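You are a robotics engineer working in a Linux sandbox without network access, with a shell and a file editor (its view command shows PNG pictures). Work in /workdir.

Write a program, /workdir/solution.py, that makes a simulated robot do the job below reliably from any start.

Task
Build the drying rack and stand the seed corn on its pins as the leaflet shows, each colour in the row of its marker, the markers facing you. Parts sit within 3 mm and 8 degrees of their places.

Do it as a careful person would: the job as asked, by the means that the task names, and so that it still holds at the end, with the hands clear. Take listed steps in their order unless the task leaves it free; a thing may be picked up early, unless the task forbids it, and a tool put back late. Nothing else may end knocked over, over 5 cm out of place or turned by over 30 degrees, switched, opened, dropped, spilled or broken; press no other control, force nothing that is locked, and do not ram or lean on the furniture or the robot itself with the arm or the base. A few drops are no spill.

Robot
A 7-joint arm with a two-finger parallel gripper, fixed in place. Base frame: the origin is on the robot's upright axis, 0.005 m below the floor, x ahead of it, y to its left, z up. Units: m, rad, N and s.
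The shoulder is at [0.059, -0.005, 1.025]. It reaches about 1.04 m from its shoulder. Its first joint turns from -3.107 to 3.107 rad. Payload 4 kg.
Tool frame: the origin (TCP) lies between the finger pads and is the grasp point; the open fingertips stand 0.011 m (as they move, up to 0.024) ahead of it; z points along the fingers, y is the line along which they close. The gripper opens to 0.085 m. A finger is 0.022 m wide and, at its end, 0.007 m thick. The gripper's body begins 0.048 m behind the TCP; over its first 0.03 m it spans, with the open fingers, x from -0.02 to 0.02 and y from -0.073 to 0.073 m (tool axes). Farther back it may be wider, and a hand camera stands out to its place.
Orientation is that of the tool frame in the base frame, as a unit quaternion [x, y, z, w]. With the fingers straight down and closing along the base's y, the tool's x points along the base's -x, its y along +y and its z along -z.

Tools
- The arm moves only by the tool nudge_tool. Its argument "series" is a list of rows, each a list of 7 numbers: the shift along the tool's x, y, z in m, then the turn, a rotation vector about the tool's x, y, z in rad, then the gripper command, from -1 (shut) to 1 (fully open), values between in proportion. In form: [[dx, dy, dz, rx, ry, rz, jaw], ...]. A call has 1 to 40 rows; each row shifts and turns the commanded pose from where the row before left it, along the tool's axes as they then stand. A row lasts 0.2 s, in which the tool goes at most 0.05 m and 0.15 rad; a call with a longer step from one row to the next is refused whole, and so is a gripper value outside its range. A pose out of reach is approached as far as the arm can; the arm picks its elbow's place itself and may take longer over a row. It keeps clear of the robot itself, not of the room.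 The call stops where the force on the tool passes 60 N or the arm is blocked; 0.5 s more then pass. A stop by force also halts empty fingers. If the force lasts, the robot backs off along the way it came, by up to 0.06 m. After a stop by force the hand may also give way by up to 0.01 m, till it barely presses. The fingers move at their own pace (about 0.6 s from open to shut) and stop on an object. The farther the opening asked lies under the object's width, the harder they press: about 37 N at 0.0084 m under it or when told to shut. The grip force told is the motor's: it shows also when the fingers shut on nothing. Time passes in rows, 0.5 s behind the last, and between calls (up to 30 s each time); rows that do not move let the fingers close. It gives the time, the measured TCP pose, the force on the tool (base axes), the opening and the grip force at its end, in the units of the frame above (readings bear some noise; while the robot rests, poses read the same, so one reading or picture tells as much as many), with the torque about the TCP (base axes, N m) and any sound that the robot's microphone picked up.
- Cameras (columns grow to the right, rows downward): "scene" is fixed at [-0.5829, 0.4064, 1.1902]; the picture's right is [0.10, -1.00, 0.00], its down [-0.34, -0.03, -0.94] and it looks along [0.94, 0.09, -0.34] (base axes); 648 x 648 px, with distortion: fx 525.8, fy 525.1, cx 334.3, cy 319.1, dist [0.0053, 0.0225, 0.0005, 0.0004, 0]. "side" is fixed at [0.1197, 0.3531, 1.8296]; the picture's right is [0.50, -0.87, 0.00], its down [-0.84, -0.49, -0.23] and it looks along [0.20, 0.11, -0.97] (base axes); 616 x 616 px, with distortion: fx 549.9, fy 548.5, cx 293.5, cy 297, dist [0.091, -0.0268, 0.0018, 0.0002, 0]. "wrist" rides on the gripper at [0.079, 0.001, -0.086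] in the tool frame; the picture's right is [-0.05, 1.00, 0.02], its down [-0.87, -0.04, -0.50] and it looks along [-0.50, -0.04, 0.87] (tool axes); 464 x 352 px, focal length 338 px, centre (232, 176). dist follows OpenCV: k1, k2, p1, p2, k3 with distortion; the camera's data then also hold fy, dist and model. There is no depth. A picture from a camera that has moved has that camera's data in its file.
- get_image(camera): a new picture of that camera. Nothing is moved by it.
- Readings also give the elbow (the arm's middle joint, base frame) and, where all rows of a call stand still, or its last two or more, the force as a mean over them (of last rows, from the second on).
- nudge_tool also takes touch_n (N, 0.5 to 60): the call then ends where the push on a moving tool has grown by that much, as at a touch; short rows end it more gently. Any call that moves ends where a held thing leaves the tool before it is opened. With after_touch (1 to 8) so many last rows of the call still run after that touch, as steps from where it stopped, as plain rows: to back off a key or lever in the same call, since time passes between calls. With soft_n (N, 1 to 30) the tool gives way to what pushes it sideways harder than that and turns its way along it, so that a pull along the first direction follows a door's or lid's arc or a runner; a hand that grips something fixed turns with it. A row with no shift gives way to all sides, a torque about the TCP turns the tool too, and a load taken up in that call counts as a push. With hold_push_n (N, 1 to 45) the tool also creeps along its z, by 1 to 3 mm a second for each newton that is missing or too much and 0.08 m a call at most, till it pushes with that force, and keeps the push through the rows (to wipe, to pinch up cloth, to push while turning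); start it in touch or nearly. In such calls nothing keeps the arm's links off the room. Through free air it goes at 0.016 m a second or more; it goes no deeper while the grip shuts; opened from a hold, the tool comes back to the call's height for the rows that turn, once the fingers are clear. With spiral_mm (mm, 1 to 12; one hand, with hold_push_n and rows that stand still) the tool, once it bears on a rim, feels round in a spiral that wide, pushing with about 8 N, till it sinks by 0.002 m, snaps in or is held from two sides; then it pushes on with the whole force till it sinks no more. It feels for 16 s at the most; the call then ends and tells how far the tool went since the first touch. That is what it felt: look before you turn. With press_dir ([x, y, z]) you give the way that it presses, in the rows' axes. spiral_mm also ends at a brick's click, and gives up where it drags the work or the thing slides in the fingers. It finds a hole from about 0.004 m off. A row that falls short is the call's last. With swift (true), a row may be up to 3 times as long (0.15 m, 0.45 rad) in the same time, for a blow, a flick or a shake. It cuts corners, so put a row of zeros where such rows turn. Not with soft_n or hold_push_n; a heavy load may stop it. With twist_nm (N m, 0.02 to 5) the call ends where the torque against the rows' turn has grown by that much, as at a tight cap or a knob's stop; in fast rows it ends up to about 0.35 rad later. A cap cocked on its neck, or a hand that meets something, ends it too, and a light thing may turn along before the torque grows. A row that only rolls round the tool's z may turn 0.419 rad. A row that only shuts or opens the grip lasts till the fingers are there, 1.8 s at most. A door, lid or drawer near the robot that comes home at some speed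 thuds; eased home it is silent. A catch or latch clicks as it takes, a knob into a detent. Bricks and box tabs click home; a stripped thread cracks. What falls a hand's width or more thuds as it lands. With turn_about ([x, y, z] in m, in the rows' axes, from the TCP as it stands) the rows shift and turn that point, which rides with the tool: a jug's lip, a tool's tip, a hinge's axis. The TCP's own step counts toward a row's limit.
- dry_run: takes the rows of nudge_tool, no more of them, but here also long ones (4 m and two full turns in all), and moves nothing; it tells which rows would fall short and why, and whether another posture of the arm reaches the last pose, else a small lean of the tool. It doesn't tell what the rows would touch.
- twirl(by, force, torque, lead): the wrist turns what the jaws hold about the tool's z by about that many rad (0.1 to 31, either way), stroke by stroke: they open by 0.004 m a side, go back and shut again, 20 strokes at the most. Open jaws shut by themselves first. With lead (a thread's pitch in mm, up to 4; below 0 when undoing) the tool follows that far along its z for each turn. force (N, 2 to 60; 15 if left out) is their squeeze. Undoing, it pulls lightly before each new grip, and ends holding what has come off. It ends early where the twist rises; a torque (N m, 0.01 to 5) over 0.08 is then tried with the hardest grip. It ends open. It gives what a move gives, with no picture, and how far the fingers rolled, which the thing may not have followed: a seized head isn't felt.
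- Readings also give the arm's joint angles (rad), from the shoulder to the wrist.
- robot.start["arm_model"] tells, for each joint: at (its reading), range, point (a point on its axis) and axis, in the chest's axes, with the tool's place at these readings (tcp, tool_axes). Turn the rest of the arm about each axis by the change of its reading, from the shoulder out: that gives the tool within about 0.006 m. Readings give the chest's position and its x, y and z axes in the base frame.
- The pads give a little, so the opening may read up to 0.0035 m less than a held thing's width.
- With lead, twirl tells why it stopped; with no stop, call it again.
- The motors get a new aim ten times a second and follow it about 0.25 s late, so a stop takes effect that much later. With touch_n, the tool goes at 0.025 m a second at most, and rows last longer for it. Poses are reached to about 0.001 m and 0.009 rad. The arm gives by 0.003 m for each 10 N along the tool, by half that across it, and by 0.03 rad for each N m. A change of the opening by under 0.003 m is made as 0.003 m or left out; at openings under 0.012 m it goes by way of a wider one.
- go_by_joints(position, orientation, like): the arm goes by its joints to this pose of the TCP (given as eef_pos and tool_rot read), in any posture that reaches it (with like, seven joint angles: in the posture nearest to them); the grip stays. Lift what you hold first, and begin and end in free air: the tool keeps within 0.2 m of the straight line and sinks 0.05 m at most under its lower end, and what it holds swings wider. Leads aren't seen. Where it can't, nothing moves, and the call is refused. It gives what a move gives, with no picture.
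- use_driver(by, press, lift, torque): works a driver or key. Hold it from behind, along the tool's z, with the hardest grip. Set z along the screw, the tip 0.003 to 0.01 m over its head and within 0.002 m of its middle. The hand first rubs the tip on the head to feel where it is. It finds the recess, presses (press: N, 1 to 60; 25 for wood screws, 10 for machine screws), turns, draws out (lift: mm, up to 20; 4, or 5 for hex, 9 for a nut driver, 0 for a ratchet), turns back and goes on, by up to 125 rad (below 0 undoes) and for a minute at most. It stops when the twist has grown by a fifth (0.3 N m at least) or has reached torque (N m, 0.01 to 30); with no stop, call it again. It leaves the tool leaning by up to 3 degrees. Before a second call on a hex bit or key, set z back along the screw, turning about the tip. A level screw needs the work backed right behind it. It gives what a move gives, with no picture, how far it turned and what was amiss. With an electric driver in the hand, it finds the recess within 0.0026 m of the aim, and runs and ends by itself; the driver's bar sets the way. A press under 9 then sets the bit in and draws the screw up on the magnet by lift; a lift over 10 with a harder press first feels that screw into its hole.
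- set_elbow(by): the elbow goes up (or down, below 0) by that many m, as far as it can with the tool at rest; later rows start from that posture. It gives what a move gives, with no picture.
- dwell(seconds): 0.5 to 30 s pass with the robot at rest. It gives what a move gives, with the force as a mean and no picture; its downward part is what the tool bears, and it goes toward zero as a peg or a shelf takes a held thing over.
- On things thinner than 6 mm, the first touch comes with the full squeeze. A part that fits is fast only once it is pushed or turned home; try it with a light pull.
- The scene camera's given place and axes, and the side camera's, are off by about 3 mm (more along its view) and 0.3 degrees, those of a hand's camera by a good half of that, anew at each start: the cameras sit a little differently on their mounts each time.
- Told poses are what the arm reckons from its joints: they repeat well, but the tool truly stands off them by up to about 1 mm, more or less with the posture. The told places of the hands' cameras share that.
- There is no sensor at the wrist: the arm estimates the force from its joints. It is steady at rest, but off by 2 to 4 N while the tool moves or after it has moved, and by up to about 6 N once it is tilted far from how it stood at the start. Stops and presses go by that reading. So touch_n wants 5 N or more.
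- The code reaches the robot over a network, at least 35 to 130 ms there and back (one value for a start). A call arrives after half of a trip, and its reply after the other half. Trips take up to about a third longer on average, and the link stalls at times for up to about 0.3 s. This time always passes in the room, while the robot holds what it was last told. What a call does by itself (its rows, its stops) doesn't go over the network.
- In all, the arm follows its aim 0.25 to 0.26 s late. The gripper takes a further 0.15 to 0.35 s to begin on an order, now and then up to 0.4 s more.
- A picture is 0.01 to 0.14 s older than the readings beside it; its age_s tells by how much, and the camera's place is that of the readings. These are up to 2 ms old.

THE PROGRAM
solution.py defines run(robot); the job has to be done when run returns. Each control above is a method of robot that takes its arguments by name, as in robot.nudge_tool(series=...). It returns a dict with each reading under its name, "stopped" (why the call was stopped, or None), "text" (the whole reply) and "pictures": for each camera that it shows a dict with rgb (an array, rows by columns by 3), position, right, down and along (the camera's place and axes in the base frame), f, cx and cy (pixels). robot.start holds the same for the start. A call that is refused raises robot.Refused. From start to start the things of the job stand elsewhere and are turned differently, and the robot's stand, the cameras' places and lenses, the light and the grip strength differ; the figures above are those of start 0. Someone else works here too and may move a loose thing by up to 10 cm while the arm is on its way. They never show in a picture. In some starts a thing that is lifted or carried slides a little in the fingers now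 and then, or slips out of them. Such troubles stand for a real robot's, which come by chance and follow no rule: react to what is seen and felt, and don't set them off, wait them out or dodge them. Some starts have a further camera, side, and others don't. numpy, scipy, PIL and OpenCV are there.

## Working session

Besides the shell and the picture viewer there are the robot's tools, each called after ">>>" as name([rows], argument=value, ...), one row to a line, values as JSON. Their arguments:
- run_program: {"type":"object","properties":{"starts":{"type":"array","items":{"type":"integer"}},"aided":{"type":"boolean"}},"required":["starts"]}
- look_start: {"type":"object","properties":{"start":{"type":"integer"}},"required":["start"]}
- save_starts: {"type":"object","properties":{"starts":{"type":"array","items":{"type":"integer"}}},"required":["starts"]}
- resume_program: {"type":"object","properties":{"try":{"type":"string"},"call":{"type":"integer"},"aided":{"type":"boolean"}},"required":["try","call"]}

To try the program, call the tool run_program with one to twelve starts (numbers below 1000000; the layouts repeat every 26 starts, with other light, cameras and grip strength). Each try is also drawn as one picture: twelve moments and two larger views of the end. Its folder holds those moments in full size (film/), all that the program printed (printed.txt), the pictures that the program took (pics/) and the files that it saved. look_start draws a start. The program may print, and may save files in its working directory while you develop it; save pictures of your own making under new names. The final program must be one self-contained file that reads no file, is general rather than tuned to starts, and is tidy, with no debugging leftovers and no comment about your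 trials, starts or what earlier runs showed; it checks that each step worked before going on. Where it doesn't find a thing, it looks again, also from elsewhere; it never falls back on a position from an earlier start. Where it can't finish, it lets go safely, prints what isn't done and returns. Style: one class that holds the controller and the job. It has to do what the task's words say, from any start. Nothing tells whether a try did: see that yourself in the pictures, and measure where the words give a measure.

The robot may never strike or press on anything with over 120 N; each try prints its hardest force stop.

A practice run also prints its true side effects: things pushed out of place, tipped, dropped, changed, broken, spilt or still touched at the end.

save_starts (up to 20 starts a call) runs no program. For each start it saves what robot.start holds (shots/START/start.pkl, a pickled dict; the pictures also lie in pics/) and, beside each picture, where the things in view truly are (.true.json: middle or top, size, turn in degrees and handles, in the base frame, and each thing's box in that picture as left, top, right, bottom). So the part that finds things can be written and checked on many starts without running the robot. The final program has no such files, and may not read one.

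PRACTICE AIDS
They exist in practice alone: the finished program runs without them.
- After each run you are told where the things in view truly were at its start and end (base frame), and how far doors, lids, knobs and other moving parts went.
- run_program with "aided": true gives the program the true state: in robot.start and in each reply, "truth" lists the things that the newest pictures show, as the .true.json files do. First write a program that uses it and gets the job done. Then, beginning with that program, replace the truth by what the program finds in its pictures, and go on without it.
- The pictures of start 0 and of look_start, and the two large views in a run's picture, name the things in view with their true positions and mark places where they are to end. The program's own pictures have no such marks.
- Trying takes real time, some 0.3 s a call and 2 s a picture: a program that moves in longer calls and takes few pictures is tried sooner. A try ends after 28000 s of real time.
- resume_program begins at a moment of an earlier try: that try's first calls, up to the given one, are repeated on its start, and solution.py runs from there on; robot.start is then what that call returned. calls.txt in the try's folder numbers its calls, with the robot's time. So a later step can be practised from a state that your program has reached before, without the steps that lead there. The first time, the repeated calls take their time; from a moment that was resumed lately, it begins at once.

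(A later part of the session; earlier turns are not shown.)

```bash
cd /workdir && cat src/50_scene.py src/60_plan.py
```

```text
    # ------------------------------------------------------------------ what is where

    def find_base(self):
        """Looks along an arc, first where the room's camera points, till it finds the base.
        The base then gives the table's height, the kit's size and the camera's seat."""
        scene = self.robot.start["pictures"]["scene"]
        eye, along = np.array(scene["position"]), np.array(scene["along"])
        middle = self.azimuth(eye + along * (TABLE_HEIGHTS.mean() - eye[2]) / along[2])
        for azimuth in middle + np.array([0, -0.7, 0.3, -1.5, 1.0]):
            spots = [self.spot(azimuth + aside, 0.55, TABLE_HEIGHTS.mean()) for aside in (-0.45, 0, 0.45)]
            views = [self.look_at(spot, 0.5) for spot in spots]
            self.balance_white(views)
            chart = self.chart(spots[1], (0.4, 0.3), 4 * MM)
            guesses = [place for height in TABLE_HEIGHTS
                       for place in self.sweep(self.new_part("base", pose(height * Z)), views, chart, 1)]
            if guesses and self.measure_base(max(guesses, key=lambda place: self.try_base(place, views)[0]), views):
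                return
        raise RuntimeError("the rack's base was not found")

    def balance_white(self, views):
        """Takes the brightest things in the views, the mats and the leaflet, for white."""
        pixels = np.vstack([view.rgb[view.free > 0][::17] for view in views])
        low, high = np.percentile(pixels.min(1), (85, 97))
        self.white = np.median(pixels[(pixels.min(1) >= low) & (pixels.min(1) <= high)], axis=0)

    def try_base(self, place, views):
        """Fits the base afresh from a guess. Gives the views' support and the base."""
        self.uncalibrate()
        base = self.new_part("base", place)
        return self.calibrate(base, views), base

    def measure_base(self, place, views):
        """Measures a guessed base from close by. False if it is none."""
        support, base = self.try_base(place, views)
        if support > 0.65:
            self.table, middle = base.pose[2, 3], self.middle(base)
            views = [self.look_at(middle, 0.4)]
            for height, roll in ((0.22, -2.2), (0.16, -0.8), (0.22, 0.8), (0.16, 2.2)):
                views.append(self.look_from(pose(middle + height * Z, tool_axes(self.azimuth(middle) + roll))))
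            self.fit([base], views, (8, 8, 1), (0.01, 0.01, 2))
            if self.calibrate(base, views) > 0.7:
                self.base, self.table, self.parts = base, base.pose[2, 3], [base]
                return True
        self.uncalibrate()
        return False

    def uncalibrate(self):
        self.camera_fix, self.table = np.eye(4), TABLE_HEIGHTS.max()
        self.set_scale(USUAL_SCALE)

    def scan(self, reaches=(0.42, 0.6, 0.78), count=6):
        """Views of the whole work area, from arcs round the shoulder; each time from other places."""
        middle = self.azimuth(self.middle(self.base)) - 0.15 * np.sin(2 * self.scans)
        self.scans += 1
        angles = np.linspace(middle - 0.9, min(middle + 0.8, LEFTMOST), count)
        return [self.look_at(self.spot(angle, reach, self.table), 0.45)
                for arc, reach in enumerate(reaches) for angle in angles[::(-1) ** arc]]

    def survey(self):
        """Finds the leaflet, the loose parts and the mats."""
        middle = self.middle(self.base)
        away = heading(self.azimuth(middle))
        views = self.scan((0.52, 0.75), 7)
        self.balance_white(views)
        behind = middle + 0.32 * away + 0.1 * Z
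        for asides in ((0.08, -0.08), (-0.3, 0.3)):
            slanted = [self.look_at(behind, 0.45, 0.75, aside) for aside in asides]
            chart, standing = self.chart(behind, (0.7, 0.35), 5 * MM), self.resting("leaflet", np.eye(3), self.table)
            found = self.hunt("leaflet", "white", 1, views + slanted, chart, [standing], 0.7)
            if found:
                self.leaflet = found[0]
                break
        else:
            raise RuntimeError("the leaflet was not found")
        for least, afresh in ((VERY_SURE, False), (SURE, False), (SURE, True)):
            if self.missing():
                views = self.scan() if afresh else views
                self.complete(views, middle, WORK_AREA, least)
                self.map_floor(views)

    def missing(self):
        counts = [(kind, colour, count - sum((p.kind, p.colour) == (kind, colour) for p in self.parts))
                  for kind, colour, count in KIT]
        return [entry for entry in counts if entry[2]]

    def complete(self, views, centre, half, least, fallen=False):
        """Searches views for the parts that are missing: resting on the table, a mat or the base,
        or else fallen on other things."""
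        chart = self.chart(centre, half, (3 if fallen else 2) * MM)
        grounds = (0, MAT_HEIGHT) + (BASE_TOP * self.mm,) * bool(self.seats)
        for kind, colour, count in self.missing():
            ways = list(product(RESTS[kind] + PROPPED.get(kind, []), grounds))
            if fallen:
                ways += [((roll, pitch), height * MM) for roll, pitch, height in product(*TUMBLES[kind])]
            rests = [self.resting(kind, tipped(*rest), self.table + ground) for rest, ground in ways]
            self.hunt(kind, colour, count, views, chart, rests, least, 7 if fallen else 3)
            chart.layers = {key: layer for key, layer in chart.layers.items() if key[0] in ("seen", "cos", "sin")}

    def search(self, views, centre=None):
        """Searches views for parts that were lost, round a point or else all over the work area."""
        area = (self.middle(self.base), WORK_AREA) if centre is None else (centre, (0.3, 0.3))
        self.complete(views, *area, VERY_SURE)
        self.complete(views, *area, SURE - 0.03 * max(0, self.scans - 2) * (centre is None), fallen=True)

    def inspect(self, target):
        """Looks at a place from three sides and brings the loose parts there up to date.
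        What is no longer where it was is searched for, in ever wider circles."""
        slant = 0.4 if norm((target - self.shoulder)[:2]) > 0.55 else -0.4
        views = [self.look_at(target, 0.3, *way) for way in ((0, 0.06), (0, -0.06), (slant, 0))]
        count, gone, vague = len(self.parts), [], []
        for part in self.loose():
            aimed_at = norm(self.middle(part) - target) < 0.03
            if aimed_at or sum(self.sight(part, view) for view in views) > 1.4:
                score = self.locate(part, views)
                if score < self.proof_needed(part):
                    gone.append(part)
                elif aimed_at and score < SURE:
                    vague.append(part)
        if gone or vague:
            self.parts = without(self.parts, gone + vague)
            centre = np.append(self.middle((vague + gone)[0])[:2], self.table)
            away = heading(self.azimuth(centre))
            wider = views + [self.look_at(centre + out * away, 0.42, aside=aside)
                             for out, aside in ((-0.04, -0.1), (0.08, 0), (-0.04, 0.1))]
            self.search(wider, centre)
            lacking = [(kind, colour) for kind, colour, _ in self.missing()]
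            self.parts += [part for part in vague[:1] if (part.kind, part.colour) in lacking]
            if len(self.parts) < count:
                self.search(self.scan())
        return views

    def loose(self):
        return [part for part in self.parts if part.kind not in ("base", "leaflet") and not part.seat]

    def rack(self):
        return [self.base] + [part for part in self.parts if part.seat]

    def track_rack(self, views, slack=2.0):
        """Follows the rack, which stands loose on the table, in new views. False if it isn't there."""
        before = [part.pose for part in self.rack()]
        if self.fit(self.rack(), views, (slack, slack, 0.3), (0.01, 0.01, slack / 3)) > LIKELY:
            return True
        for part, place in zip(self.rack(), before):
            part.pose = place
        return False

    def find_rack(self):
        """Looks at the rack from above, and searches for it if it has been moved."""
        middle = self.middle(self.base)
        views = [self.look_at(middle, 0.42, aside=aside) for aside in (-0.07, 0.07)]
        if self.track_rack(views, 4):
            return views
        views += [self.look_at(middle + out * heading(self.azimuth(middle)), 0.5) for out in (-0.06, 0.08)]
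        model = self.new_part("base", pose(self.table * Z))
        for place in self.sweep(model, views, self.chart(middle, (0.35, 0.35), 3 * MM), 4):
            if place[:3, 0] @ self.base.pose[:3, 0] < 0:
                place = place @ HALF_TURN
            move = place @ inverse(self.base.pose)
            for part in self.rack():
                part.pose = move @ part.pose
            if self.track_rack(views, 4):
                return views
            for part in self.rack():
                part.pose = inverse(move) @ part.pose
        raise RuntimeError("the rack was not found again")

    def cells(self, points):
        """The places of points on the floor's chart, as (column, row)."""
        return carry(inverse(self.floor.frame), points)[..., :2] / self.floor.cell

    def footprint(self, clouds):
        """The cells of the floor's chart that lie under some clouds of points."""
        mask = np.zeros(self.floor.size[::-1], np.uint8)
        for points in clouds:
            cv2.fillConvexPoly(mask, cv2.convexHull(self.cells(points).round().astype(np.int32)), 1)
        return mask

    def gaps(self, mask):
        """Each cell's signed distance from the marked cells."""
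        return ((ndimage.distance_transform_edt(mask == 0) - ndimage.distance_transform_edt(mask))
                * self.floor.cell).astype(np.float32)

    def map_floor(self, views):
        """Charts the job's mats, those of other things, and the table as far as it lies between the parts."""
        floor = self.floor = self.chart(self.middle(self.base), WORK_AREA, 2 * MM)
        rows, columns = np.indices(floor.size[::-1]) * floor.cell
        floor.places = carry(floor.frame, np.stack([columns, rows, np.full_like(rows, self.table)], -1))
        things = [self.skin(part) for part in self.parts]
        outside = self.gaps(self.footprint([np.vstack(things)]))
        white = self.layer("white", views, floor, self.table + MAT_HEIGHT) > 0.45
        white &= self.gaps(self.footprint(map(self.skin, (self.base, self.leaflet)))) > 5 * MM
        white = ndimage.binary_opening(white, iterations=2)
        bridges = self.gaps(self.footprint(self.skin(part) for part in self.parts if part.kind == "rail")) < 0.01
        labels, count = ndimage.label(white & (outside < 0.09) | bridges)
        own, others = [], []
        for patch in (white & (labels == number + 1) for number in range(count)):
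            if patch.sum() > 1500 and outside[patch].mean() < 0.01:
                square = cv2.boxPoints(cv2.minAreaRect(floor.places[patch][:, :2].astype(np.float32)))
                own.append(np.pad(square, ((0, 0), (0, 1))))
            elif patch.sum() > 300:
                others.append(floor.places[patch])
        floor.mats, floor.table = self.footprint(own + others), self.footprint([np.vstack(things + own)])
        beyond = self.gaps(floor.table) > 0.01
        floor.foreign = (beyond & (self.gaps(white & beyond) < 0.03)).astype(np.float32)
        floor.heights = (MAT_HEIGHT * (self.gaps(floor.mats) < 3 * MM)).astype(np.float32)
        floor.places[..., 2] += floor.heights
        floor.bare = np.zeros(floor.size[::-1], bool)
        for view in views:
            self.note_bare_ground(view)

    def note_bare_ground(self, view):
        """Marks the cells in which a view shows no sharp edge: no peg, holder, cable or rim."""
        smooth = cv2.erode(self.maps(view)["smooth"] * view.free, np.ones((7, 7)))
        self.floor.bare |= self.flatten(view, smooth, self.floor, self.table + MAT_HEIGHT) > 0.99

    def read_colours(self, groups, view):
        """Which of three groups of ears on the leaflet is which colour, and by how much that reading leads."""
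        shifts, patch = np.array(list(product(range(-6, 7, 2), (-3, 0, 3)))), list(product((-1, 1), range(-4, 5, 2)))
        places = np.array(groups)[:, :, None] + patch + shifts[:, None, None, None]
        pixels = self.project(view, carry(self.leaflet.pose, self.on_sheet(places.reshape(-1, 2)) * MM))
        if sample(view.free, pixels).min() < 0.9:
            return None, 0.0
        tints = -np.diff(np.log(sample(view.rgb, pixels) + 8)).reshape(len(shifts), 3, -1, 2).mean(2)
        tints -= tints.mean(1, keepdims=True)
        scores = {order: (tints * [heading(COLOURS[colour][0] * DEG)[:2] for colour in order]).sum((1, 2)).max()
                  for order in permutations(COLOURS)}
        best, second = sorted(scores, key=scores.get, reverse=True)[:2]
        return best, scores[best] - scores[second]

    def read_leaflet(self):
        """The colours of the rows from front to back, and the order in which their ears go on."""
        centre = carry(self.leaflet.pose, self.on_sheet([(SHEET[0] * 0.6, SHEET[1] * 0.35)])[0] * MM)
        readings = []
        for aside in (0, -0.05, 0.05, -0.02):
            view = self.look_at(centre, 0.38, 0.75, aside)
            self.fit([self.leaflet], [view], 2, 0.3)
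            (rows, lead), (steps, other_lead) = (self.read_colours(s, view) for s in (PICTURED_ROWS, STEP_ICONS))
            if rows and steps and (min(lead, other_lead) > 0.1 or (rows, steps) in readings):
                return rows, steps
            readings.append((rows, steps))
        raise RuntimeError("the leaflet's colours could not be read")

    # ------------------------------------------------------------------ planning

    def headroom(self, points, base=False):
        """How high the lowest of some points is over the table, the mats and, if asked, the base."""
        ground = sample(self.floor.heights, self.cells(points)) if self.floor else 0
        if base:
            over = (abs(carry(inverse(self.base.pose), points)[:, :2]) < np.multiply(BASE_HALF, self.mm)).all(1)
            ground = np.where(over, BASE_TOP * self.mm, ground)
        return (points[:, 2] - self.table - ground).min()

    def clearance(self, tool, opening, own=None, hold=None):
        """The gap between the hand and everything but its own part, up to 0.04 m. With a hold,
        that part counts with the hand. Little room over the ground is enough."""
        boxes, into = self.hand_boxes(opening), inverse(tool)
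        points = carry(tool, corners(boxes))
        if hold is not None:
            points = np.vstack([points, carry(tool @ inverse(hold), self.shapes[own.kind].skin)])
        gap = min(0.04, 4 * (self.headroom(points) - 0.5 * MM))
        low, high = points.min(0) - 0.04, points.max(0) + 0.04
        for part in self.parts:
            skin = self.skin(part)
            if part is not own and (skin.max(0) > low).all() and (skin.min(0) < high).all():
                near = skin[((skin > low) & (skin < high)).all(1)]
                gap = min(self.distance(part, points).min(), box_distance(carry(into, near), boxes).min(initial=gap))
        return gap

    def grasps(self, part):
        """Ways to hold a part as it rests, each with the tool's pose in the part's frame and a cost.
        The fingertips stay above the ground and the part's underside. A way that failed twice is left out."""
        skin, up, grasps = self.shapes[part.kind].skin, part.pose[2, :3], []
        rest_up = self.nearest_rest(part)[2] @ part.pose[:3, :3]
        for x, z, width, across, cost in GRIP_PLACES[part.kind]:
            place, width = np.array([x, 0, z]) * self.mm, width * self.mm
            ends = np.array(list(product((-0.011, 0.011), (-width / 2 - 0.011, 0, width / 2 + 0.011), [GRIP_DEPTH])))
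            face = turn(np.copysign(np.pi / 2, -up[1]) * (across == "z") * X)
            rolls = np.array([0, 180]) * DEG + (across == "x") * np.pi / 2
            if part.kind == "ear":
                rolls = np.arange(0, 360, 15) * DEG + bearing(up) * (up[2] < 0.98)
            for roll, pitch in product(rolls, PITCHES):
                axes = face @ turn(roll * Z) @ turn(pitch * Y) @ FINGERS_DOWN
                if -up @ axes[:, 2] < np.cos(MOST_LEAN) or part.kind == "ear" and abs(up @ axes[:, 1]) > 0.52:
                    continue
                pads, out = part.pose @ pose(place, axes), way_out(axes, up)
                failures = sum(norm((pads - failed)[:3, 3]) < 5 * MM and abs(pads[:3, 1] @ failed[:3, 1]) > 0.8
                               for failed in self.failed_grasps)
                height = self.headroom(carry(pads, ends), base=True)
                if abs(rest_up @ axes[:, 1]) < 0.6:
                    height = min(height, ((place + ends @ axes.T) @ rest_up).min() - (skin @ rest_up).min())
                lack = max(0, 2.5 * MM - height) / (out @ up)
                hold = pose(place + lack * out + (GRIP_DEPTH - finger_tip(width)) * axes[:, 2], axes)
                room = box_distance(carry(inverse(hold), skin), self.hand_boxes(width + 0.01)).min()
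                if failures < 2 and lack < 14 * MM and room > 2 * MM:
                    grasps.append(SimpleNamespace(hold=hold, pads=pads, width=width, cost=cost + 40 * lack + failures))
        return grasps

    def effort(self, tool):
        """The cost of working at a tool pose, for the arm's reach and the hand's lean."""
        lean = np.arccos(np.clip(-tool[2, 2], -1, 1))
        if lean > MOST_LEAN:
            return np.inf
        strain = max(self.strain(tool), self.strain(shifted(tool, 0.07 * Z)))
        return strain ** 2 + lean ** 2 + 0.3 * lean if strain < 1 else np.inf

    def plan(self, part, goals, least=0.5 * MM):
        """The cheapest way to take a part and set it down at one of some poses, or None."""
        known = {}

        def measure(what, tool, *more):
            key = (what.__name__, (tool.round(3) + 0.0).tobytes())
            if key not in known:
                known[key] = what(tool, *more)
            return known[key]

        def tightness(gap):
            return 3 * max(0, 1 - gap / (9 * MM)) ** 2 if gap > least else np.inf

        pairs = []
        for grasp in self.grasps(part):
            cost = grasp.cost + measure(self.effort, part.pose @ grasp.hold)
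            if cost < np.inf:
                pairs += [(cost + measure(self.effort, goal @ grasp.hold), grasp, goal) for goal in goals]
        best, lowest = None, np.inf
        for cost, grasp, goal in sorted(pairs, key=lambda pair: pair[0]):
            if cost >= lowest:
                break
            gap = measure(self.clearance, part.pose @ grasp.hold, grasp.width + FINGER_PLAY, part)
            cost += tightness(gap)
            if cost < lowest:
                cost += tightness(measure(self.clearance, goal @ grasp.hold, grasp.width + FINGER_PLAY, part))
            if cost < lowest:
                best, lowest = SimpleNamespace(part=part, grasp=grasp, goal=goal, gap=gap, cost=cost), cost
        return best

    def free_places(self, part, stance, keep_off=()):
        """Finds a few spots within easy reach and with much room round them. Gives for each the
        poses in which a part, turned to a stance, rests there on bare and level ground."""
        floor, places, skin = self.floor, self.floor.places, self.shapes[part.kind].skin
        rest = self.resting(part.kind, stance, 0)
        foot = skin[carry(rest, skin)[:, 2] < 8 * MM]
        level = self.gaps(~floor.bare | (floor.table == 0) | (abs(self.gaps(floor.mats)) < 3 * MM))
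        room = self.gaps(self.footprint([*keep_off, *(self.skin(other) for other in self.parts if other is not part)]))
        score = (np.minimum(room, 0.12) + np.minimum(level, 0.04) - 0.04 * norm(places - self.middle(part))
                 - 0.5 * np.maximum(abs(norm((places - self.shoulder)[..., :2]) - 0.56) - 0.05, 0))
        score[(level < 0.014) | (room < 0.026)] = -np.inf
        turned = [pose(axes=turn(yaw * Z)) @ rest for yaw in YAWS + bearing(part.pose[:3, 0])]
        found = [[self.base.pose @ pose(BASE_TOP * self.mm * Z) @ place for place in turned]] * (part.kind == "side")
        while len(found) < 6 and score.max() > -np.inf:
            spot = places[np.unravel_index(score.argmax(), score.shape)]
            fitting = [place for place in pose(spot) @ turned
                       if sample(level, self.cells(carry(place, foot))).min() > 2 * MM
                       and sample(room, self.cells(carry(place, skin))).min() > 0.012]
            found += [fitting] * bool(fitting)
            score[norm(places - spot) < (0.08 if fitting else 0.025)] = -np.inf
        return found

    def stands(self, part, keep_off=()):
        """Free places for a part to stand in. A marker that stands on its head is laid flat first.
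        A rail that has rolled over only has to be rolled most of the way back, best where it lies."""
        _, lying, standing = np.round(part.pose[2, :3])
        stance = tipped({"marker": 101 * (standing < 0), "rail": 25 * lying}.get(part.kind, 0), 0)
        places, skin = self.free_places(part, stance, keep_off), self.skin(part)
        if part.kind == "rail" and lying and self.headroom(skin) < 3 * MM:
            here = pose(self.middle(part) * (1, 1, 0), turn(bearing(part.pose[:3, 0]) * Z))
            places.insert(0, [here @ self.resting("rail", stance, skin[:, 2].min())])
        return places

    def first_plan(self, part, places):
        return next(filter(None, (self.plan(part, goals) for goals in places)), None)

    def plan_aside(self, part, keep_off=()):
        """A way to set a part down in the open: upright, or else so that it can be stood up next."""
        before, places = part.pose, self.stands(part, keep_off)
        plan, plans = self.first_plan(part, places), []
        if before[2, 2] > 0.9 or plan and plan.goal[2, 2] > 0.9:
            return plan
        if not plan:
            places = self.free_places(part, self.nearest_rest(part) @ before[:3, :3], keep_off)
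        for plan in filter(None, (self.plan(part, [goal]) for goal in chain(*places[:3]))):
            part.pose = plan.goal
            then = self.first_plan(part, self.stands(part, keep_off)[:2])
            part.pose = before
            plan.cost += 3 + (then.cost if then else 20)
            plans.append(plan)
        return min(plans, key=lambda plan: plan.cost, default=None)

    def plan_room(self, part, goals):
        """A way to set aside something that is in a part's way: best the one thing without which the
        part can be taken. A rail is cleared before it is lifted out."""
        def frees(other):
            parts, self.parts = self.parts, without(self.parts, [other])
            plan = self.plan(part, goals) or self.plan_aside(part)
            self.parts = parts
            return plan

        gaps = [(self.distance(part, self.skin(other)).min(), other) for other in self.neighbours(part, 0.06)]
        near = [other for gap, other in sorted(gaps, key=lambda pair: pair[0]) if gap < 0.06]
        small = [other for other in near if other.colour in COLOURS]
        rails = [other for other in near if other.kind == "rail" and (self.in_rack(part) or not other.seat)
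                 and self.middle(other)[2] - self.middle(part)[2] > (0 if other.seat else 0.02)]
        loads = [seat.part for rail in rails[:1] for seat in self.seats
                 if seat.part and any(needed.part is rail for needed in seat.needs)]
        choices = chain(filter(frees, small), loads or rails[:1], small)
        around = np.vstack([self.skin(part) + 0.05 * heading(yaw) for yaw in YAWS])
        return next(filter(None, (self.plan_aside(other, [around]) for other in choices)), None)

    def plan_base_path(self, angle):
        """Poses that turn the base by about an angle, sliding it clear of what stands round it,
        and their cost. Ears and markers in the way cost less, as they can be set aside."""
        small = [part for part in self.loose() if part.colour in COLOURS]
        large = [part for part in self.loose() if part.colour not in COLOURS] + [self.leaflet]
        fixed = np.minimum(self.gaps(self.floor.mats) + 3 * MM, self.gaps(self.footprint(map(self.skin, large))))
        movable = self.gaps(self.footprint(map(self.skin, small)))
        beyond, centre = self.gaps(self.floor.table), self.base.pose[:3, 3]
        rim = self.skin(self.base)[self.shapes["base"].skin[:, 2] < MM] - centre
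        steps = np.arange(-20, 21) * 4 * MM
        shifts = np.stack(np.meshgrid(steps, steps, [0], indexing="ij"), -1)[:, :, 0]
        yaws = np.concatenate([np.zeros(4), np.sign(angle) * np.arange(0, abs(angle) + FACING / 2, 5 * DEG)])
        stride = -0.05 * np.hypot(*np.mgrid[-3:4, -3:4]) ** 1.5
        costs, totals = [np.where(norm(shifts) < MM, 0.0, 1e6)], [np.full(shifts.shape[:2], np.inf)]
        for yaw in yaws[1:]:
            cells = self.cells(centre + shifts[:, :, None] + rim @ turn(yaw * Z).T)
            overhang = np.maximum(sample(beyond, cells).max(-1), 0)
            cost = (8 * np.maximum(0, 1 - sample(fixed, cells).min(-1) / 0.016) ** 2 + (overhang / 0.06) ** 4
                    + 4 * np.clip(1 - sample(movable, cells).min(-1) / 0.02, 0, 0.65) ** 2)
            costs.append(ndimage.grey_erosion(costs[-1], structure=stride) + cost)
            totals.append(costs[-1] + 40 * norm(shifts) + 1000 * overhang + 12 * ((yaw - angle) / FACING) ** 2
                          + 1e6 * (abs(yaw - angle) > 0.8 * FACING))
        last, i, j = np.unravel_index(np.argmin(totals), np.shape(totals))
        path = []
        for k in range(last, 0, -1):
            path.append(pose(centre + shifts[i, j], turn(yaws[k] * Z) @ self.base.pose[:3, :3]))
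            before = np.pad(costs[k - 1], 3, constant_values=np.inf)[i:i + 7, j:j + 7] - stride
            i, j = np.add((i - 3, j - 3), np.unravel_index(before.argmin(), before.shape))
        return np.min(totals), path[::-1]
```

```bash
cd /workdir && cat src/70_job.py; cat dev.py; cat brief.sh
```

```text
    # ------------------------------------------------------------------ handling

    def pick(self, plan):
        """Takes a part and lifts it, after a last look from right above it."""
        part, grasp = plan.part, plan.grasp
        tool, skin = part.pose @ grasp.hold, self.skin(part)
        tips, out = carry(tool, finger_tip(grasp.width) * Z), way_out(tool)
        depth = ((skin[norm(np.cross(skin - tips, out)) < 0.05] - tips) @ out).max() + 0.012
        opening = grasp.width + FINGER_PLAY + np.clip(plan.gap - 2 * MM, 0, 0.01)
        self.travel(shifted(tool, max(depth, 0.04) * out), opening)
        self.confirm(part)
        tool = part.pose @ grasp.hold
        self.move(shifted(tool, (depth - 6 * MM) * out), 0.01)
        self.move(tool, 4 * MM, touch_n=9)
        if (self.tool - tool)[:3, 3] @ out < 5 * MM:
            self.grip(0)
            if abs(self.opening - grasp.width) < 0.2 * grasp.width + 2 * MM:
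                self.held, self.hold = part, self.centred(inverse(part.pose) @ self.tool, grasp.hold)
                part.width, part.origin = self.opening, part.pose
                if part.seat:
                    part.seat.part = part.seat = None
                self.rise(0.025, 5 * MM)
                self.rise(0.045)
                self.check_hold()
                return
            self.grip(opening)
        self.failed_grasps.append(grasp.pads)
        self.move(shifted(self.tool, (depth + 0.02) * out), 0.02)
        raise RuntimeError(f"the fingers did not get hold of the {self.name(part)}")

    def confirm(self, part):
        """A last look at a part. One that is in doubt again after it was found unmoved counts as there."""
        before = part.pose
        if self.refit(part, [self.look()], 1.5, level=True) < 0.8 * LIKELY:
            part.pose, part.doubted = before, not part.doubted
            if part.doubted:
                self.rise(0.05)
                self.unsure.append(self.middle(part))
                raise RuntimeError(f"the {self.name(part)} is no longer where it was")

    @staticmethod
    def centred(hold, planned):
        """A hold after the fingers have drawn the part to their middle and squared it."""
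        off = inverse(planned) @ hold
        return planned @ pose(off[:3, 3] * (1, 0, 1), turn(turn_of(off) * Y))

    def see_hold(self, view, trust=0.2):
        """Checks how the part sits between the fingers: about as before, slid down, or else far from that.
        One view tells little about depth, so a change has to fit it better by the given trust. An ear
        shows too vague an outline from there, and is left to the touch."""
        part, before = self.held, self.held.pose
        if part.kind == "ear":
            return
        contact, axes = carry(self.tool, (finger_tip(self.opening) - GRIP_DEPTH) * Z), level_axes(self.tool)

        def fitted(slide, shift, tilt, firm, doubt):
            part.pose = shifted(before, -slide * Z)
            return self.fit([part], [view], shift, (0.7, tilt, 0.3), axes, contact, firm) - doubt * trust, part.pose

        slides = (0, 0.014, 0.028) if part.kind == "side" else (0,)
        slid = [fitted(slide, (0.5, 0.4, 6), 1, 1, 0.6) for slide in slides]
        fits = [(LIKELY, before), fitted(0, (1, 0.4, 3), 2, 6, 0), fitted(0, (5, 0.4, 6), 8, 1, 1)]
        fits += [(support, place) for support, place in slid if place[2, 3] < before[2, 3] - 2 * MM]
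        part.pose = max(fits, key=lambda fit: fit[0])[1]
        self.hold = inverse(part.pose) @ self.tool

    def lower(self, goal, depth, beyond=12 * MM):
        """Lowers the held part to a pose, feeling its way over the last stretch. Gives how far above it stopped."""
        for height in (0.02, 0.012):
            self.move(shifted(goal @ self.hold, (depth + height) * Z), 0.01)
        return self.press(goal, beyond)

    def press(self, goal, beyond=12 * MM):
        tool = goal @ self.hold
        self.move(shifted(tool, -beyond * Z), 2 * MM, touch_n=8)
        self.check_hold()
        return self.tool[2, 3] - tool[2, 3]

    def hook_in(self, goal, depth):
        """Dips the low end of a side into its slot, brings it up to the slot's end and swings the
        other end down after it. Gives how far above its pose the side stopped."""
        corner = pose(-SIDE_HALF[0] * self.mm * X)

        def tool(along, height, tilt):
            return goal @ corner @ pose((along * MM, 0, height), tipped(0, -tilt)) @ inverse(corner) @ self.hold

        self.move(tool(4, depth + 0.02, 5), 0.01)
        self.move(tool(4, depth + 0.012, 5), 0.01)
        unhindered = self.move(tool(4, 0.4 * depth, 5), 2 * MM, touch_n=8)
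        if unhindered or (self.held.pose @ corner - goal)[2, 3] < 0.6 * depth:
            self.move(tool(-1.2, 0.4 * depth, 5), 1.5 * MM, touch_n=12)
            swing = [tool(-1.5 * (tilt > 0), 0.4 * depth, tilt) for tilt in (4, 3, 2, 1.3, 0.7, 0.2, 0)]
            self.follow(swing, touch_n=12)
            return self.press(goal)
        self.check_hold()
        return (self.held.pose - goal)[2, 3]

    def work_in(self, goal, depth):
        """Lowers a wooden part into its joint; a rail that catches is eased to and fro. True if it went in."""
        if self.held.kind == "side":
            return -10 * MM < self.hook_in(goal, depth) < 6 * MM
        short = self.lower(goal, depth)
        for way in (X, -X):
            if short > 2.6 * MM:
                aside = goal @ pose(2.5 * MM * way)
                self.move(shifted(aside @ self.hold, (short + 0.5 * MM) * Z), 2 * MM)
                short = self.press(aside)
        return -10 * MM < short < 7.5 * MM

    def slip_on(self, goal, depth):
        """Lowers a part over its pin to just above the rail, so as not to jolt the rack. True if the pin went in."""
        return self.lower(goal, depth, -1.5 * MM) < depth / 2

    def release(self):
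        part, self.held, self.hold = self.held, None, None
        gap = self.clearance(self.tool, self.opening + FINGER_PLAY, part)
        self.grip(self.opening + FINGER_PLAY + np.clip(gap, 2 * MM, 0.01))
        self.rise(0.02, 5 * MM)
        self.rise(max(0.02, self.skin(part)[:, 2].max() + 0.045 - self.tool[2, 3]))

    def set_down(self, goal):
        self.travel(shifted(goal @ self.hold, 0.04 * Z))
        self.see_hold(self.look())
        self.lower(goal, 0.012)
        self.release()

    def let_go(self):
        """Sets down a part that is still in the hand: in the open, where it came from, or else right below."""
        if not self.held:
            return
        part, goals = self.held, [self.held.origin]
        if part.kind != "side":
            stands = [goal for goal in chain(*self.stands(part))
                      if self.clearance(goal @ self.hold, self.opening + 0.01, part) > 6 * MM]
            goals = sorted(stands, key=lambda goal: self.effort(goal @ self.hold))[:1] + goals
        for goal in goals:
            try:
                return self.set_down(goal)
            except RuntimeError as trouble:
                print(f"While setting a part down: {trouble}.")
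                if not self.held:
                    return
        self.move(shifted(self.tool, -(self.headroom(self.skin(part)) + 5 * MM) * Z), 4 * MM, touch_n=8)
        self.release()

    def seat_pose(self, seat):
        """Where a seat is: on the base, or on the rail that bears its pin."""
        place = self.base.pose @ seat.pose
        if seat.colour in COLOURS and seat.needs[0].part:
            rail = seat.needs[0].part.pose
            pins = carry(rail, np.array([(x, 0, RAIL_TOP) for x in PIN_X]) * self.mm)
            place[:2, 3] = pins[norm(pins - place[:3, 3]).argmin(), :2]
        return place

    def insert(self, seat, turned):
        """Brings the held part to its seat and lets go once it is home. False if it won't go in."""
        depth, on_pin = ENTRY_DEPTH[seat.kind] * self.mm, seat.colour in COLOURS
        hover = (depth + HOVER[seat.kind]) * Z
        retries = [(0.2, heading(2.4 * seat.tries))] if on_pin else [(0.05, 0 * Y), (0.2, Y), (0.2, -Y)]
        self.travel(shifted(self.seat_pose(seat) @ turned @ self.hold, hover))
        for trust, aside in [(0.2, 0 * Y)] + retries:
            view = self.look()
            self.see_hold(view, trust)
            if not self.track_rack([view], 1.5):
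                raise RuntimeError("the rack is no longer where it was")
            if on_pin:
                self.fit([seat.needs[0].part], [view], (0.7, 0.5, 0.1), 0.05, self.base.pose[:3, :3])
            goal = self.seat_pose(seat) @ pose(2 * MM * aside) @ turned
            if (self.slip_on if on_pin else self.work_in)(goal, depth):
                self.release()
                return True
            self.move(shifted(goal @ self.hold, hover), 6 * MM)
        return False

    def seat_turns(self, seat):
        """The poses in which a part sits rightly in a seat."""
        return [self.seat_pose(seat) @ pose(axes=turn(yaw * DEG * Z)) for yaw in range(0, 360, SYMMETRY[seat.kind])]

    def check_seat(self, seat, part, views):
        """Notes whether a part sits in a seat, as the views show it."""
        place = max(self.seat_turns(seat), key=lambda place: place[:3, 0] @ part.pose[:3, 0])
        if part.colour == "wood":
            seen = self.fit([part], views, (3, 1.5, 2), (0.3 if part.kind == "rail" else 1, 1, 0.5), place[:3, :3])
            off = self.core(part) - carry(place, self.shapes[part.kind].core)
            sits = norm(off[:, :2]).max() < 2.5 * MM and abs(off[:, 2]).max() < 3.2 * MM
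        else:
            seen, off = self.refit(part, views, 3), inverse(place) @ part.pose
            angle = norm(swing_to(off[:3, 2]) if part.kind == "ear" else turn_of(off))
            sits = norm(off[:2, 3]) < 4 * MM and abs(off[2, 3]) < 9 * MM and angle < 5 * DEG
        sits = sits and seen > 0.9 * SURE
        seat.part, part.seat = (part, seat) if sits else (None, None)
        return sits

    # ------------------------------------------------------------------ the job

    def recover(self, trouble):
        """Frees the hand after a step went wrong, and looks at the places that are in doubt."""
        print(f"Trying again: {trouble}.")
        self.let_go()
        while self.unsure:
            self.inspect(self.unsure.pop())

    def facing_error(self):
        """The turn that would make the base's long side face the robot."""
        return wrap(self.azimuth(self.middle(self.base)) - bearing(self.base.pose[:3, 1]), np.pi)

    def face_base(self):
        """Turns the base to face the robot, if it doesn't; what is in its way is set aside first."""
        for _ in range(10):
            try:
                self.find_rack()
                angle = self.facing_error()
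                if abs(angle) < FACING:
                    break
                ways = [angle] + [angle - np.sign(angle) * np.pi] * int(abs(angle) > 50 * DEG)
                _, path = min(map(self.plan_base_path, ways), key=lambda way: way[0])
                swept = [self.new_part("base", place) for place in path]
                in_way = [part for part in self.loose() if part.colour in COLOURS
                          and min(self.distance(base, self.skin(part)).min() for base in swept[4:]) < 8 * MM]
                if in_way:
                    self.set_aside(in_way[0], [self.skin(base) for base in swept])
                else:
                    self.drag_base(path)
            except RuntimeError as trouble:
                self.recover(trouble)
        if self.base.pose[:3, 1] @ (self.middle(self.base) - self.shoulder) < 0:
            self.base.pose = self.base.pose @ HALF_TURN

    def set_aside(self, part, keep_off=()):
        self.inspect(self.middle(part))
        if any(part is other for other in self.parts):
            plan = self.plan_aside(part, keep_off)
            if not plan:
                raise RuntimeError(f"there is no way to set the {self.name(part)} aside")
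            self.pick(plan)
            self.set_down(plan.goal)

    def drag_base(self, path):
        """Slides the base through poses by its rim, one finger in a slot, watching how it follows."""
        opening = (BASE_HALF[0] - SLOT_X + SLOT_HALF[0]) * self.mm - 7.2 * MM
        grip_at = (SLOT_X * self.mm + 3.6 * MM + opening / 2, 0, BASE_TOP * self.mm - 6 * MM + finger_tip(opening))
        holds = [end @ pose(grip_at, tool_axes(yaw)) @ pose(0.035 * X)
                 for end in (np.eye(4), HALF_TURN) for yaw in (np.pi / 2, -np.pi / 2)]

        def cost(hold):
            return sum(min(self.effort(tool), 5) + 5 * (self.clearance(tool, opening, self.base) < 4 * MM)
                       for tool in (place @ hold for place in path))

        hold = min(holds, key=cost)
        self.travel(shifted(self.base.pose @ hold, 0.04 * Z), opening)
        if not self.track_rack([self.look()], 1.5):
            raise RuntimeError("the base is no longer where it was")
        for height in (0.02, 0.01):
            self.move(shifted(self.base.pose @ hold, height * Z), 0.01)
        self.move(self.base.pose @ hold, 2 * MM, touch_n=10)
        if self.tool[2, 3] - (self.base.pose @ hold)[2, 3] < 3 * MM:
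            self.grip(0)
            self.rise(3 * MM)
            for place in path + path[-1:]:
                goal = place @ inverse(self.base.pose) @ self.tool
                goal[2, 3] = self.tool[2, 3]
                if np.allclose(goal, self.tool, atol=2 * MM):
                    continue
                if self.clearance(goal, opening, self.base) < 2 * MM or not self.move(goal, 5 * MM, touch_n=20):
                    break
                self.base.pose = place
                if self.fit([self.base], [self.look()], (2, 2, 0.5), (0.01, 0.01, 3), pivot=self.tool[:3, 3]) < LIKELY:
                    break
            self.rise(-3 * MM)
            self.grip(opening)
            self.move(pose(self.tool[:3, 3], (self.base.pose @ hold)[:3, :3]))
        self.rise(0.02, 5 * MM)
        self.rise(0.05)

    def lay_out_seats(self, rows, steps):
        """Lists the places of all parts on the base, in the leaflet's order."""
        def seat(kind, colour, position, needs, yaw=0.0):
            self.seats.append(SimpleNamespace(kind=kind, colour=colour, needs=needs, part=None, tries=0,
                                              pose=pose(np.array(position) * self.mm, turn(yaw * Z))))
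            return self.seats[-1]

        sides = [seat("side", "wood", (x, 0, SLOT_FLOOR), [], np.pi / 2) for x in (SLOT_X, -SLOT_X)]
        levels = SLOT_FLOOR + np.array(STEP_TOPS) - NOTCH_DEPTH - LAP_DEPTH
        rails = [seat("rail", "wood", (0, y, z), sides) for y, z in zip(NOTCH_X, levels)]
        for kind, pins in (("marker", PIN_X[:1]), ("ear", PIN_X[1:])):
            for colour, x in product(steps, pins):
                row = rows.index(colour)
                seat(kind, colour, (x, NOTCH_X[row], levels[row] + RAIL_TOP), [rails[row]])

    def parts_for(self, seat):
        """The loose parts that suit a seat, the nearest first."""
        parts = [part for part in self.loose() if (part.kind, part.colour) == (seat.kind, seat.colour)]
        return sorted(parts, key=lambda part: norm((part.pose - self.seat_pose(seat))[:3, 3]))

    def in_rack(self, part):
        own = carry(inverse(self.base.pose), self.middle(part))
        return (abs(own[:2]) < np.multiply(BASE_HALF, self.mm)).all()

    def strays(self, seat):
        """The loose parts for a seat that lie or stand within the rack."""
        return list(filter(self.in_rack, self.parts_for(seat)))

    def found_seated(self, seat):
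        """Takes a close look at a part that may sit in a seat already. True if it does."""
        def at_seat():
            return [part for part in self.parts_for(seat) if norm((part.pose - self.seat_pose(seat))[:3, 3]) < 0.015]

        if not at_seat():
            return False
        views = self.inspect(self.middle(at_seat()[0]))
        return bool(at_seat()) and self.track_rack(views) and self.check_seat(seat, at_seat()[0], views)

    def plan_for(self, seat):
        """The best next move toward filling a seat: straight there, to a place for a better grip,
        or one that makes room."""
        goals = self.seat_turns(seat) if all(other.part for other in seat.needs) else []
        reverse = [goal @ HALF_TURN for goal in goals if seat.kind == "side"]
        stages = (lambda part: self.plan(part, goals),
                  lambda part: self.plan(part, reverse) or self.plan_aside(part),
                  lambda part: self.plan_room(part, goals),
                  lambda part: self.plan(part, goals, -4 * MM))
        for stage in stages:
            plans = [plan for plan in map(stage, self.strays(seat)[:1] or self.parts_for(seat)) if plan]
            if plans:
                return min(plans, key=lambda plan: plan.cost)
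        seat.tries += 3
        self.failed_grasps.clear()
        self.unsure += [self.middle(part) for part in self.parts_for(seat)]
        raise RuntimeError(f"no {self.name(seat)} is within reach")

    def fill(self, seat):
        """Makes one move toward filling a seat, and checks how it came out."""
        if not self.parts_for(seat):
            seat.tries += 2
            self.search(self.scan())
        if self.found_seated(seat):
            return
        plan, seen = self.plan_for(seat), None
        for _ in range(4):
            if plan.part is not seen:
                seen = plan.part
                self.inspect(self.middle(seen))
                plan = self.plan_for(seat)
        turned = inverse(self.seat_pose(seat)) @ plan.goal
        self.pick(plan)
        if norm(turned[:3, 3]) > MM:
            self.set_down(plan.goal)
        elif self.insert(seat, turned):
            seat.part, plan.part.seat, plan.part.pose = plan.part, seat, self.seat_pose(seat) @ turned
            self.check_rack()
        else:
            raise RuntimeError(f"the {self.name(seat)} did not go home")

    def open_seats(self):
        """The empty seats that are ready for their parts."""
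        return [seat for seat in self.seats if not seat.part and seat.tries < MOST_TRIES
                and all(other.part for other in seat.needs)]

    def check_rack(self):
        """Looks whether the parts still sit, those that bear others excepted."""
        views = self.find_rack()
        bearing_seats = [id(needed) for seat in self.seats if seat.part for needed in seat.needs]
        for seat in self.seats:
            if seat.part and id(seat) not in bearing_seats:
                self.check_seat(seat, seat.part, views)

    def build(self):
        """Fills the seats in their order; but a part that has strayed into the rack is dealt with first."""
        while self.open_seats():
            urgent = [seat for seat in self.seats if not seat.part and seat.tries < MOST_TRIES and self.strays(seat)]
            seat = (urgent or self.open_seats())[0]
            seat.tries += 1
            try:
                self.fill(seat)
            except RuntimeError as trouble:
                self.recover(trouble)
                self.check_rack()

    def give_up(self, trouble):
        """Sets down what the hand holds and takes the hand clear."""
        print(f"Giving up: {trouble}.")
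        with suppress(RuntimeError, self.robot.Refused):
            self.let_go()
            self.grip(self.opening + 3 * MM)
            self.rise(0.08)

    def run(self):
        try:
            self.find_base()
            self.survey()
            self.lay_out_seats(*self.read_leaflet())
            self.face_base()
            self.build()
        except Exception as trouble:
            self.give_up(trouble)
        undone = [self.name(seat) for seat in self.seats if not seat.part]
        if not self.seats:
            print("Not done: the rack is not built.")
        elif undone:
            print("Not in place:", ", ".join(undone))
        elif abs(self.facing_error()) > 1.5 * FACING:
            print("Not done: the rack is built, but does not face the robot.")
        else:
            print("The rack is built and filled.")


def run(robot):
    RackBuilder(robot).run()
# ---- development wrapper (never part of the final file)
import pickle as _pk, copy as _cp, time as _tm, traceback as _tb, sys as _sys
np.set_printoptions(precision=2, suppress=True, linewidth=220)
_LOG = open("log.txt", "w", buffering=1)
def P(T):
    return "[%.1f %.1f %.1f | yaw %.2f tilt %.2f]" % (*(T[:3, 3] * 1e3), bearing(T[:3, 0]) / DEG, np.arccos(np.clip(T[2, 2], -1, 1)) / DEG)
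class Spy:
    def __init__(s, r):
        s._r = r; s.start = dict(r.start); s.Refused = r.Refused; s.n = 0; s.truth = None; s.t = 0
        s.start.setdefault("arm_model", {'point': [[0.06, 0.0, -0.1284], [0.0587, -0.0052, 0.0], [0.117, -0.026, 0.2012], [0.1736, -0.0353, 0.4037], [0.3226, 0.0839, 0.3196], [0.3998, 0.142, 0.2762], [0.3999, 0.1424, 0.1087]], 'tcp': [0.4001, 0.1426, -0.0333]})
    def __getattr__(s, name):
        def f(**k):
            try: o = getattr(s._r, name)(**k)
            except s.Refused as e: L("REFUSED", name, str(e)[:200]); raise
            s.n += 1; s.t = o.get("time", s.t)
            if name == "get_image": s.truth = o.get("truth")
            if "eef_pos" in o: s.last = o
            extra = [l for l in o["text"].split("\n") if l.split(":")[0] not in ("time", "eef_pos", "tool_rot", "ft_force", "torque", "gripper_width", "gripper_force", "joint angles", "elbow", "joints allow a turn about the tool's z of", "chest position", "chest axes", "taken", "every row is in reach")]
            extra = [l for l in extra if "mean" not in l and "force on the tool changed" not in l]
            if extra: L("   >>", name, {a: b for a, b in k.items() if a != "series"}, " / ".join(extra)[:260])
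            return o
        return f
_print = print
def print(*a): L("PRINT", *a, _tb.format_exc() * ("Giving" in a[0])); "Trying" in a[0] or _print(*a)
def L(*a): _print("%d %.0fs" % (SPY.n, SPY.t), *a, file=_LOG)
class Dev(RackBuilder):
    def __init__(s, robot):
        s.meta = []; s.snaps = []; s.states = []
        super().__init__(robot)
    def make_view(s, picture, tool, opening):
        v = super().make_view(picture, tool, opening); v.id = len(s.meta)
        s.meta.append(({k: x for k, x in picture.items() if k != "rgb"}, tool, opening, SPY.truth, SPY.n)); return v
    def true_of(s, part):
        T = [t for t in SPY.truth or [] if part.kind in t["name"]]
        if not T: return ""
        t = min(T, key=lambda t: norm(t["centre"] - s.middle(part))); d = (s.middle(part) - t["centre"]) * 1e3
        return "TRUE%s t%s" % ((d @ np.column_stack([heading(bearing(s.tool[:3, 0])), heading(bearing(s.tool[:3, 0]) + np.pi / 2), Z])).round(1), t["tilt"]) if norm(d) < 30 else ""
    def state(s):
        d = {k: v for k, v in s.__dict__.items() if k not in ("robot", "meta", "snaps", "floor", "states")}
        return _pk.dumps(d)
    def fit(s, group, views, *a, **k):
        who = [_sys._getframe(i).f_code.co_name for i in (1, 2)]
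        who = [{"confirm": "pick", "settle": "inspect"}.get(w, w) for w in who]
        if "hunt" in who or "rate" in who: return super().fit(group, views, *a, **k)
        part = group[0]; st = s.state(); before = part.pose.copy(); m0 = s.middle(part); r = super().fit(group, views, *a, **k)
        s.snaps.append(dict(n=SPY.n, group=[i for g in group for i, p in enumerate(s.parts) if p is g], state=st, after=[p.pose for p in group], views=[v.id for v in views], a=a, k=k, fix=s.camera_fix, scale=s.scale, who=who, r=r))
        if who[0] == "see_hold": s.rs.append("%.2f" % r)
        elif not {"inspect", "drag_base", "track_rack", "insert", "check_seat"} & set(who) or r < .6 or norm(s.middle(part) - m0) > .004:
            L("  f#%d" % (len(s.snaps) - 1), who[who[0] == "refit"], s.name(part), "v%d" % views[-1].id, "%.2f" % r, "d", ((s.middle(part) - m0) * 1e3).round(1), (turn_of(part.pose @ inverse(before)) / DEG).round(1), s.true_of(part))
        return r
    def refit(s, part, *a, **k):
        part.score = super().refit(part, *a, **k); return part.score
    def mark(s, name):
        s.states.append((SPY.n, name, s.state())); return "s#%d" % (len(s.states) - 1)
    def hunt(s, kind, colour, count, views, *a, **k):
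        m = s.mark("hunt"); F = super().hunt(kind, colour, count, views, *a, **k)
        L("hunt", m, kind, colour, count, "v%d-%d" % (views[0].id, views[-1].id), ["%.2f%s" % (p.score, "" if p.pose[2, 2] > .9 else "L") for p in F], "MISSING" * (len(F) < count)); return F
    def calibrate(s, base, views):
        r = super().calibrate(base, views); L("cal %.2f %.3f" % (r, s.scale), P(base.pose), s.true_of(base)); return r
    def read_leaflet(s):
        r = super().read_leaflet(); L("leaflet", r, "v%d" % (len(s.meta) - 1)); return r
    def unwind(s):
        L("UNWIND", s.joints, _sys._getframe(1).f_code.co_name); super().unwind()
    def fill(s, seat):
        L("=== FILL", [q is seat for q in s.seats].index(True), s.name(seat), "try", seat.tries, s.mark("fill")); s.dump(); super().fill(seat)
    def pick(s, plan):
        t = plan.part.pose @ plan.grasp.hold; g = plan.goal @ plan.grasp.hold
        L("pick", s.mark("pick"), s.name(plan.part), P(plan.part.pose), "sure %.2f" % plan.part.score, "cost %.1f gap %.0f/%.0f lean %.0f/%.0f strain %.1f/%.1f" % (plan.cost, plan.gap * 1e3, 1e3 * s.clearance(g, plan.grasp.width + FINGER_PLAY, plan.part), np.arccos(-t[2, 2] * .999999) / DEG, np.arccos(-g[2, 2] * .999999) / DEG, s.strain(t), s.strain(g)), (plan.grasp.hold[:3, 3] * 1e3).round())
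        super().pick(plan); L("  held w %.1f" % (s.opening * 1e3), SPY.last["gripper_force"])
    def see_hold(s, view, *a):
        s.rs = []; p = s.held; before = p.pose; t0 = s.true_of(p); super().see_hold(view, *a)
        L("  hold f#%d v%d" % (len(s.snaps) - len(s.rs), view.id), *s.rs, "foot", ((p.pose - before)[:3, 3] * 1e3 @ turn(bearing(s.tool[:3, 0]) * Z)).round(1), "rot %.1f" % (norm(turn_of(p.pose @ inverse(before))) / DEG), t0, "->", s.true_of(p))
    def press(s, goal, *a, **k):
        r = super().press(goal, *a, **k); L("  lower short %.1f" % (r * 1e3), "xy", ((s.held.pose - goal)[:2, 3] * 1e3).round(1), "F", SPY.last["ft_force"], "JAM" * int(r > .0025)); return r
    def check_seat(s, seat, part, views):
        r = super().check_seat(seat, part, views); L("  seat", s.name(part), "ok" if r else "NOT SEATED", P(inverse(s.base.pose @ seat.pose) @ part.pose), "f#%d v%d %.2f" % (len(s.snaps) - 1, views[-1].id, s.snaps[-1]["r"])); return r
    def drag_base(s, path):
        L("drag", s.mark("drag"), len(path), P(s.base.pose), P(path[-1])); super().drag_base(path)
    def dump(s):
        _pk.dump((s.meta, s.snaps), open("rec.pkl", "wb"))
        if s.floor: s.floor.layers = {}
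        _pk.dump((s.states, s.floor), open("states.pkl", "wb"))
def run(robot):
    global SPY
    SPY = Spy(robot); b = Dev(SPY); t0 = _tm.time(); c0 = _tm.process_time()
    try: main(b)
    except Exception: L(_tb.format_exc()); print(_tb.format_exc()[-500:])
    finally: b.dump(); L("real %.0f cpu %.0f" % (_tm.time() - t0, _tm.process_time() - c0))
def main(b): b.run()
#!/bin/bash
# brief.sh RUN "pattern" lines : log from the pattern on, without the routine fits and ok seats
awk -v p="$2" '$0~p{f=1} f' runs/$1/log.txt | grep -v " refit \| seat .* ok " | head -${3:-40} | cut -c1-${4:-200}
```

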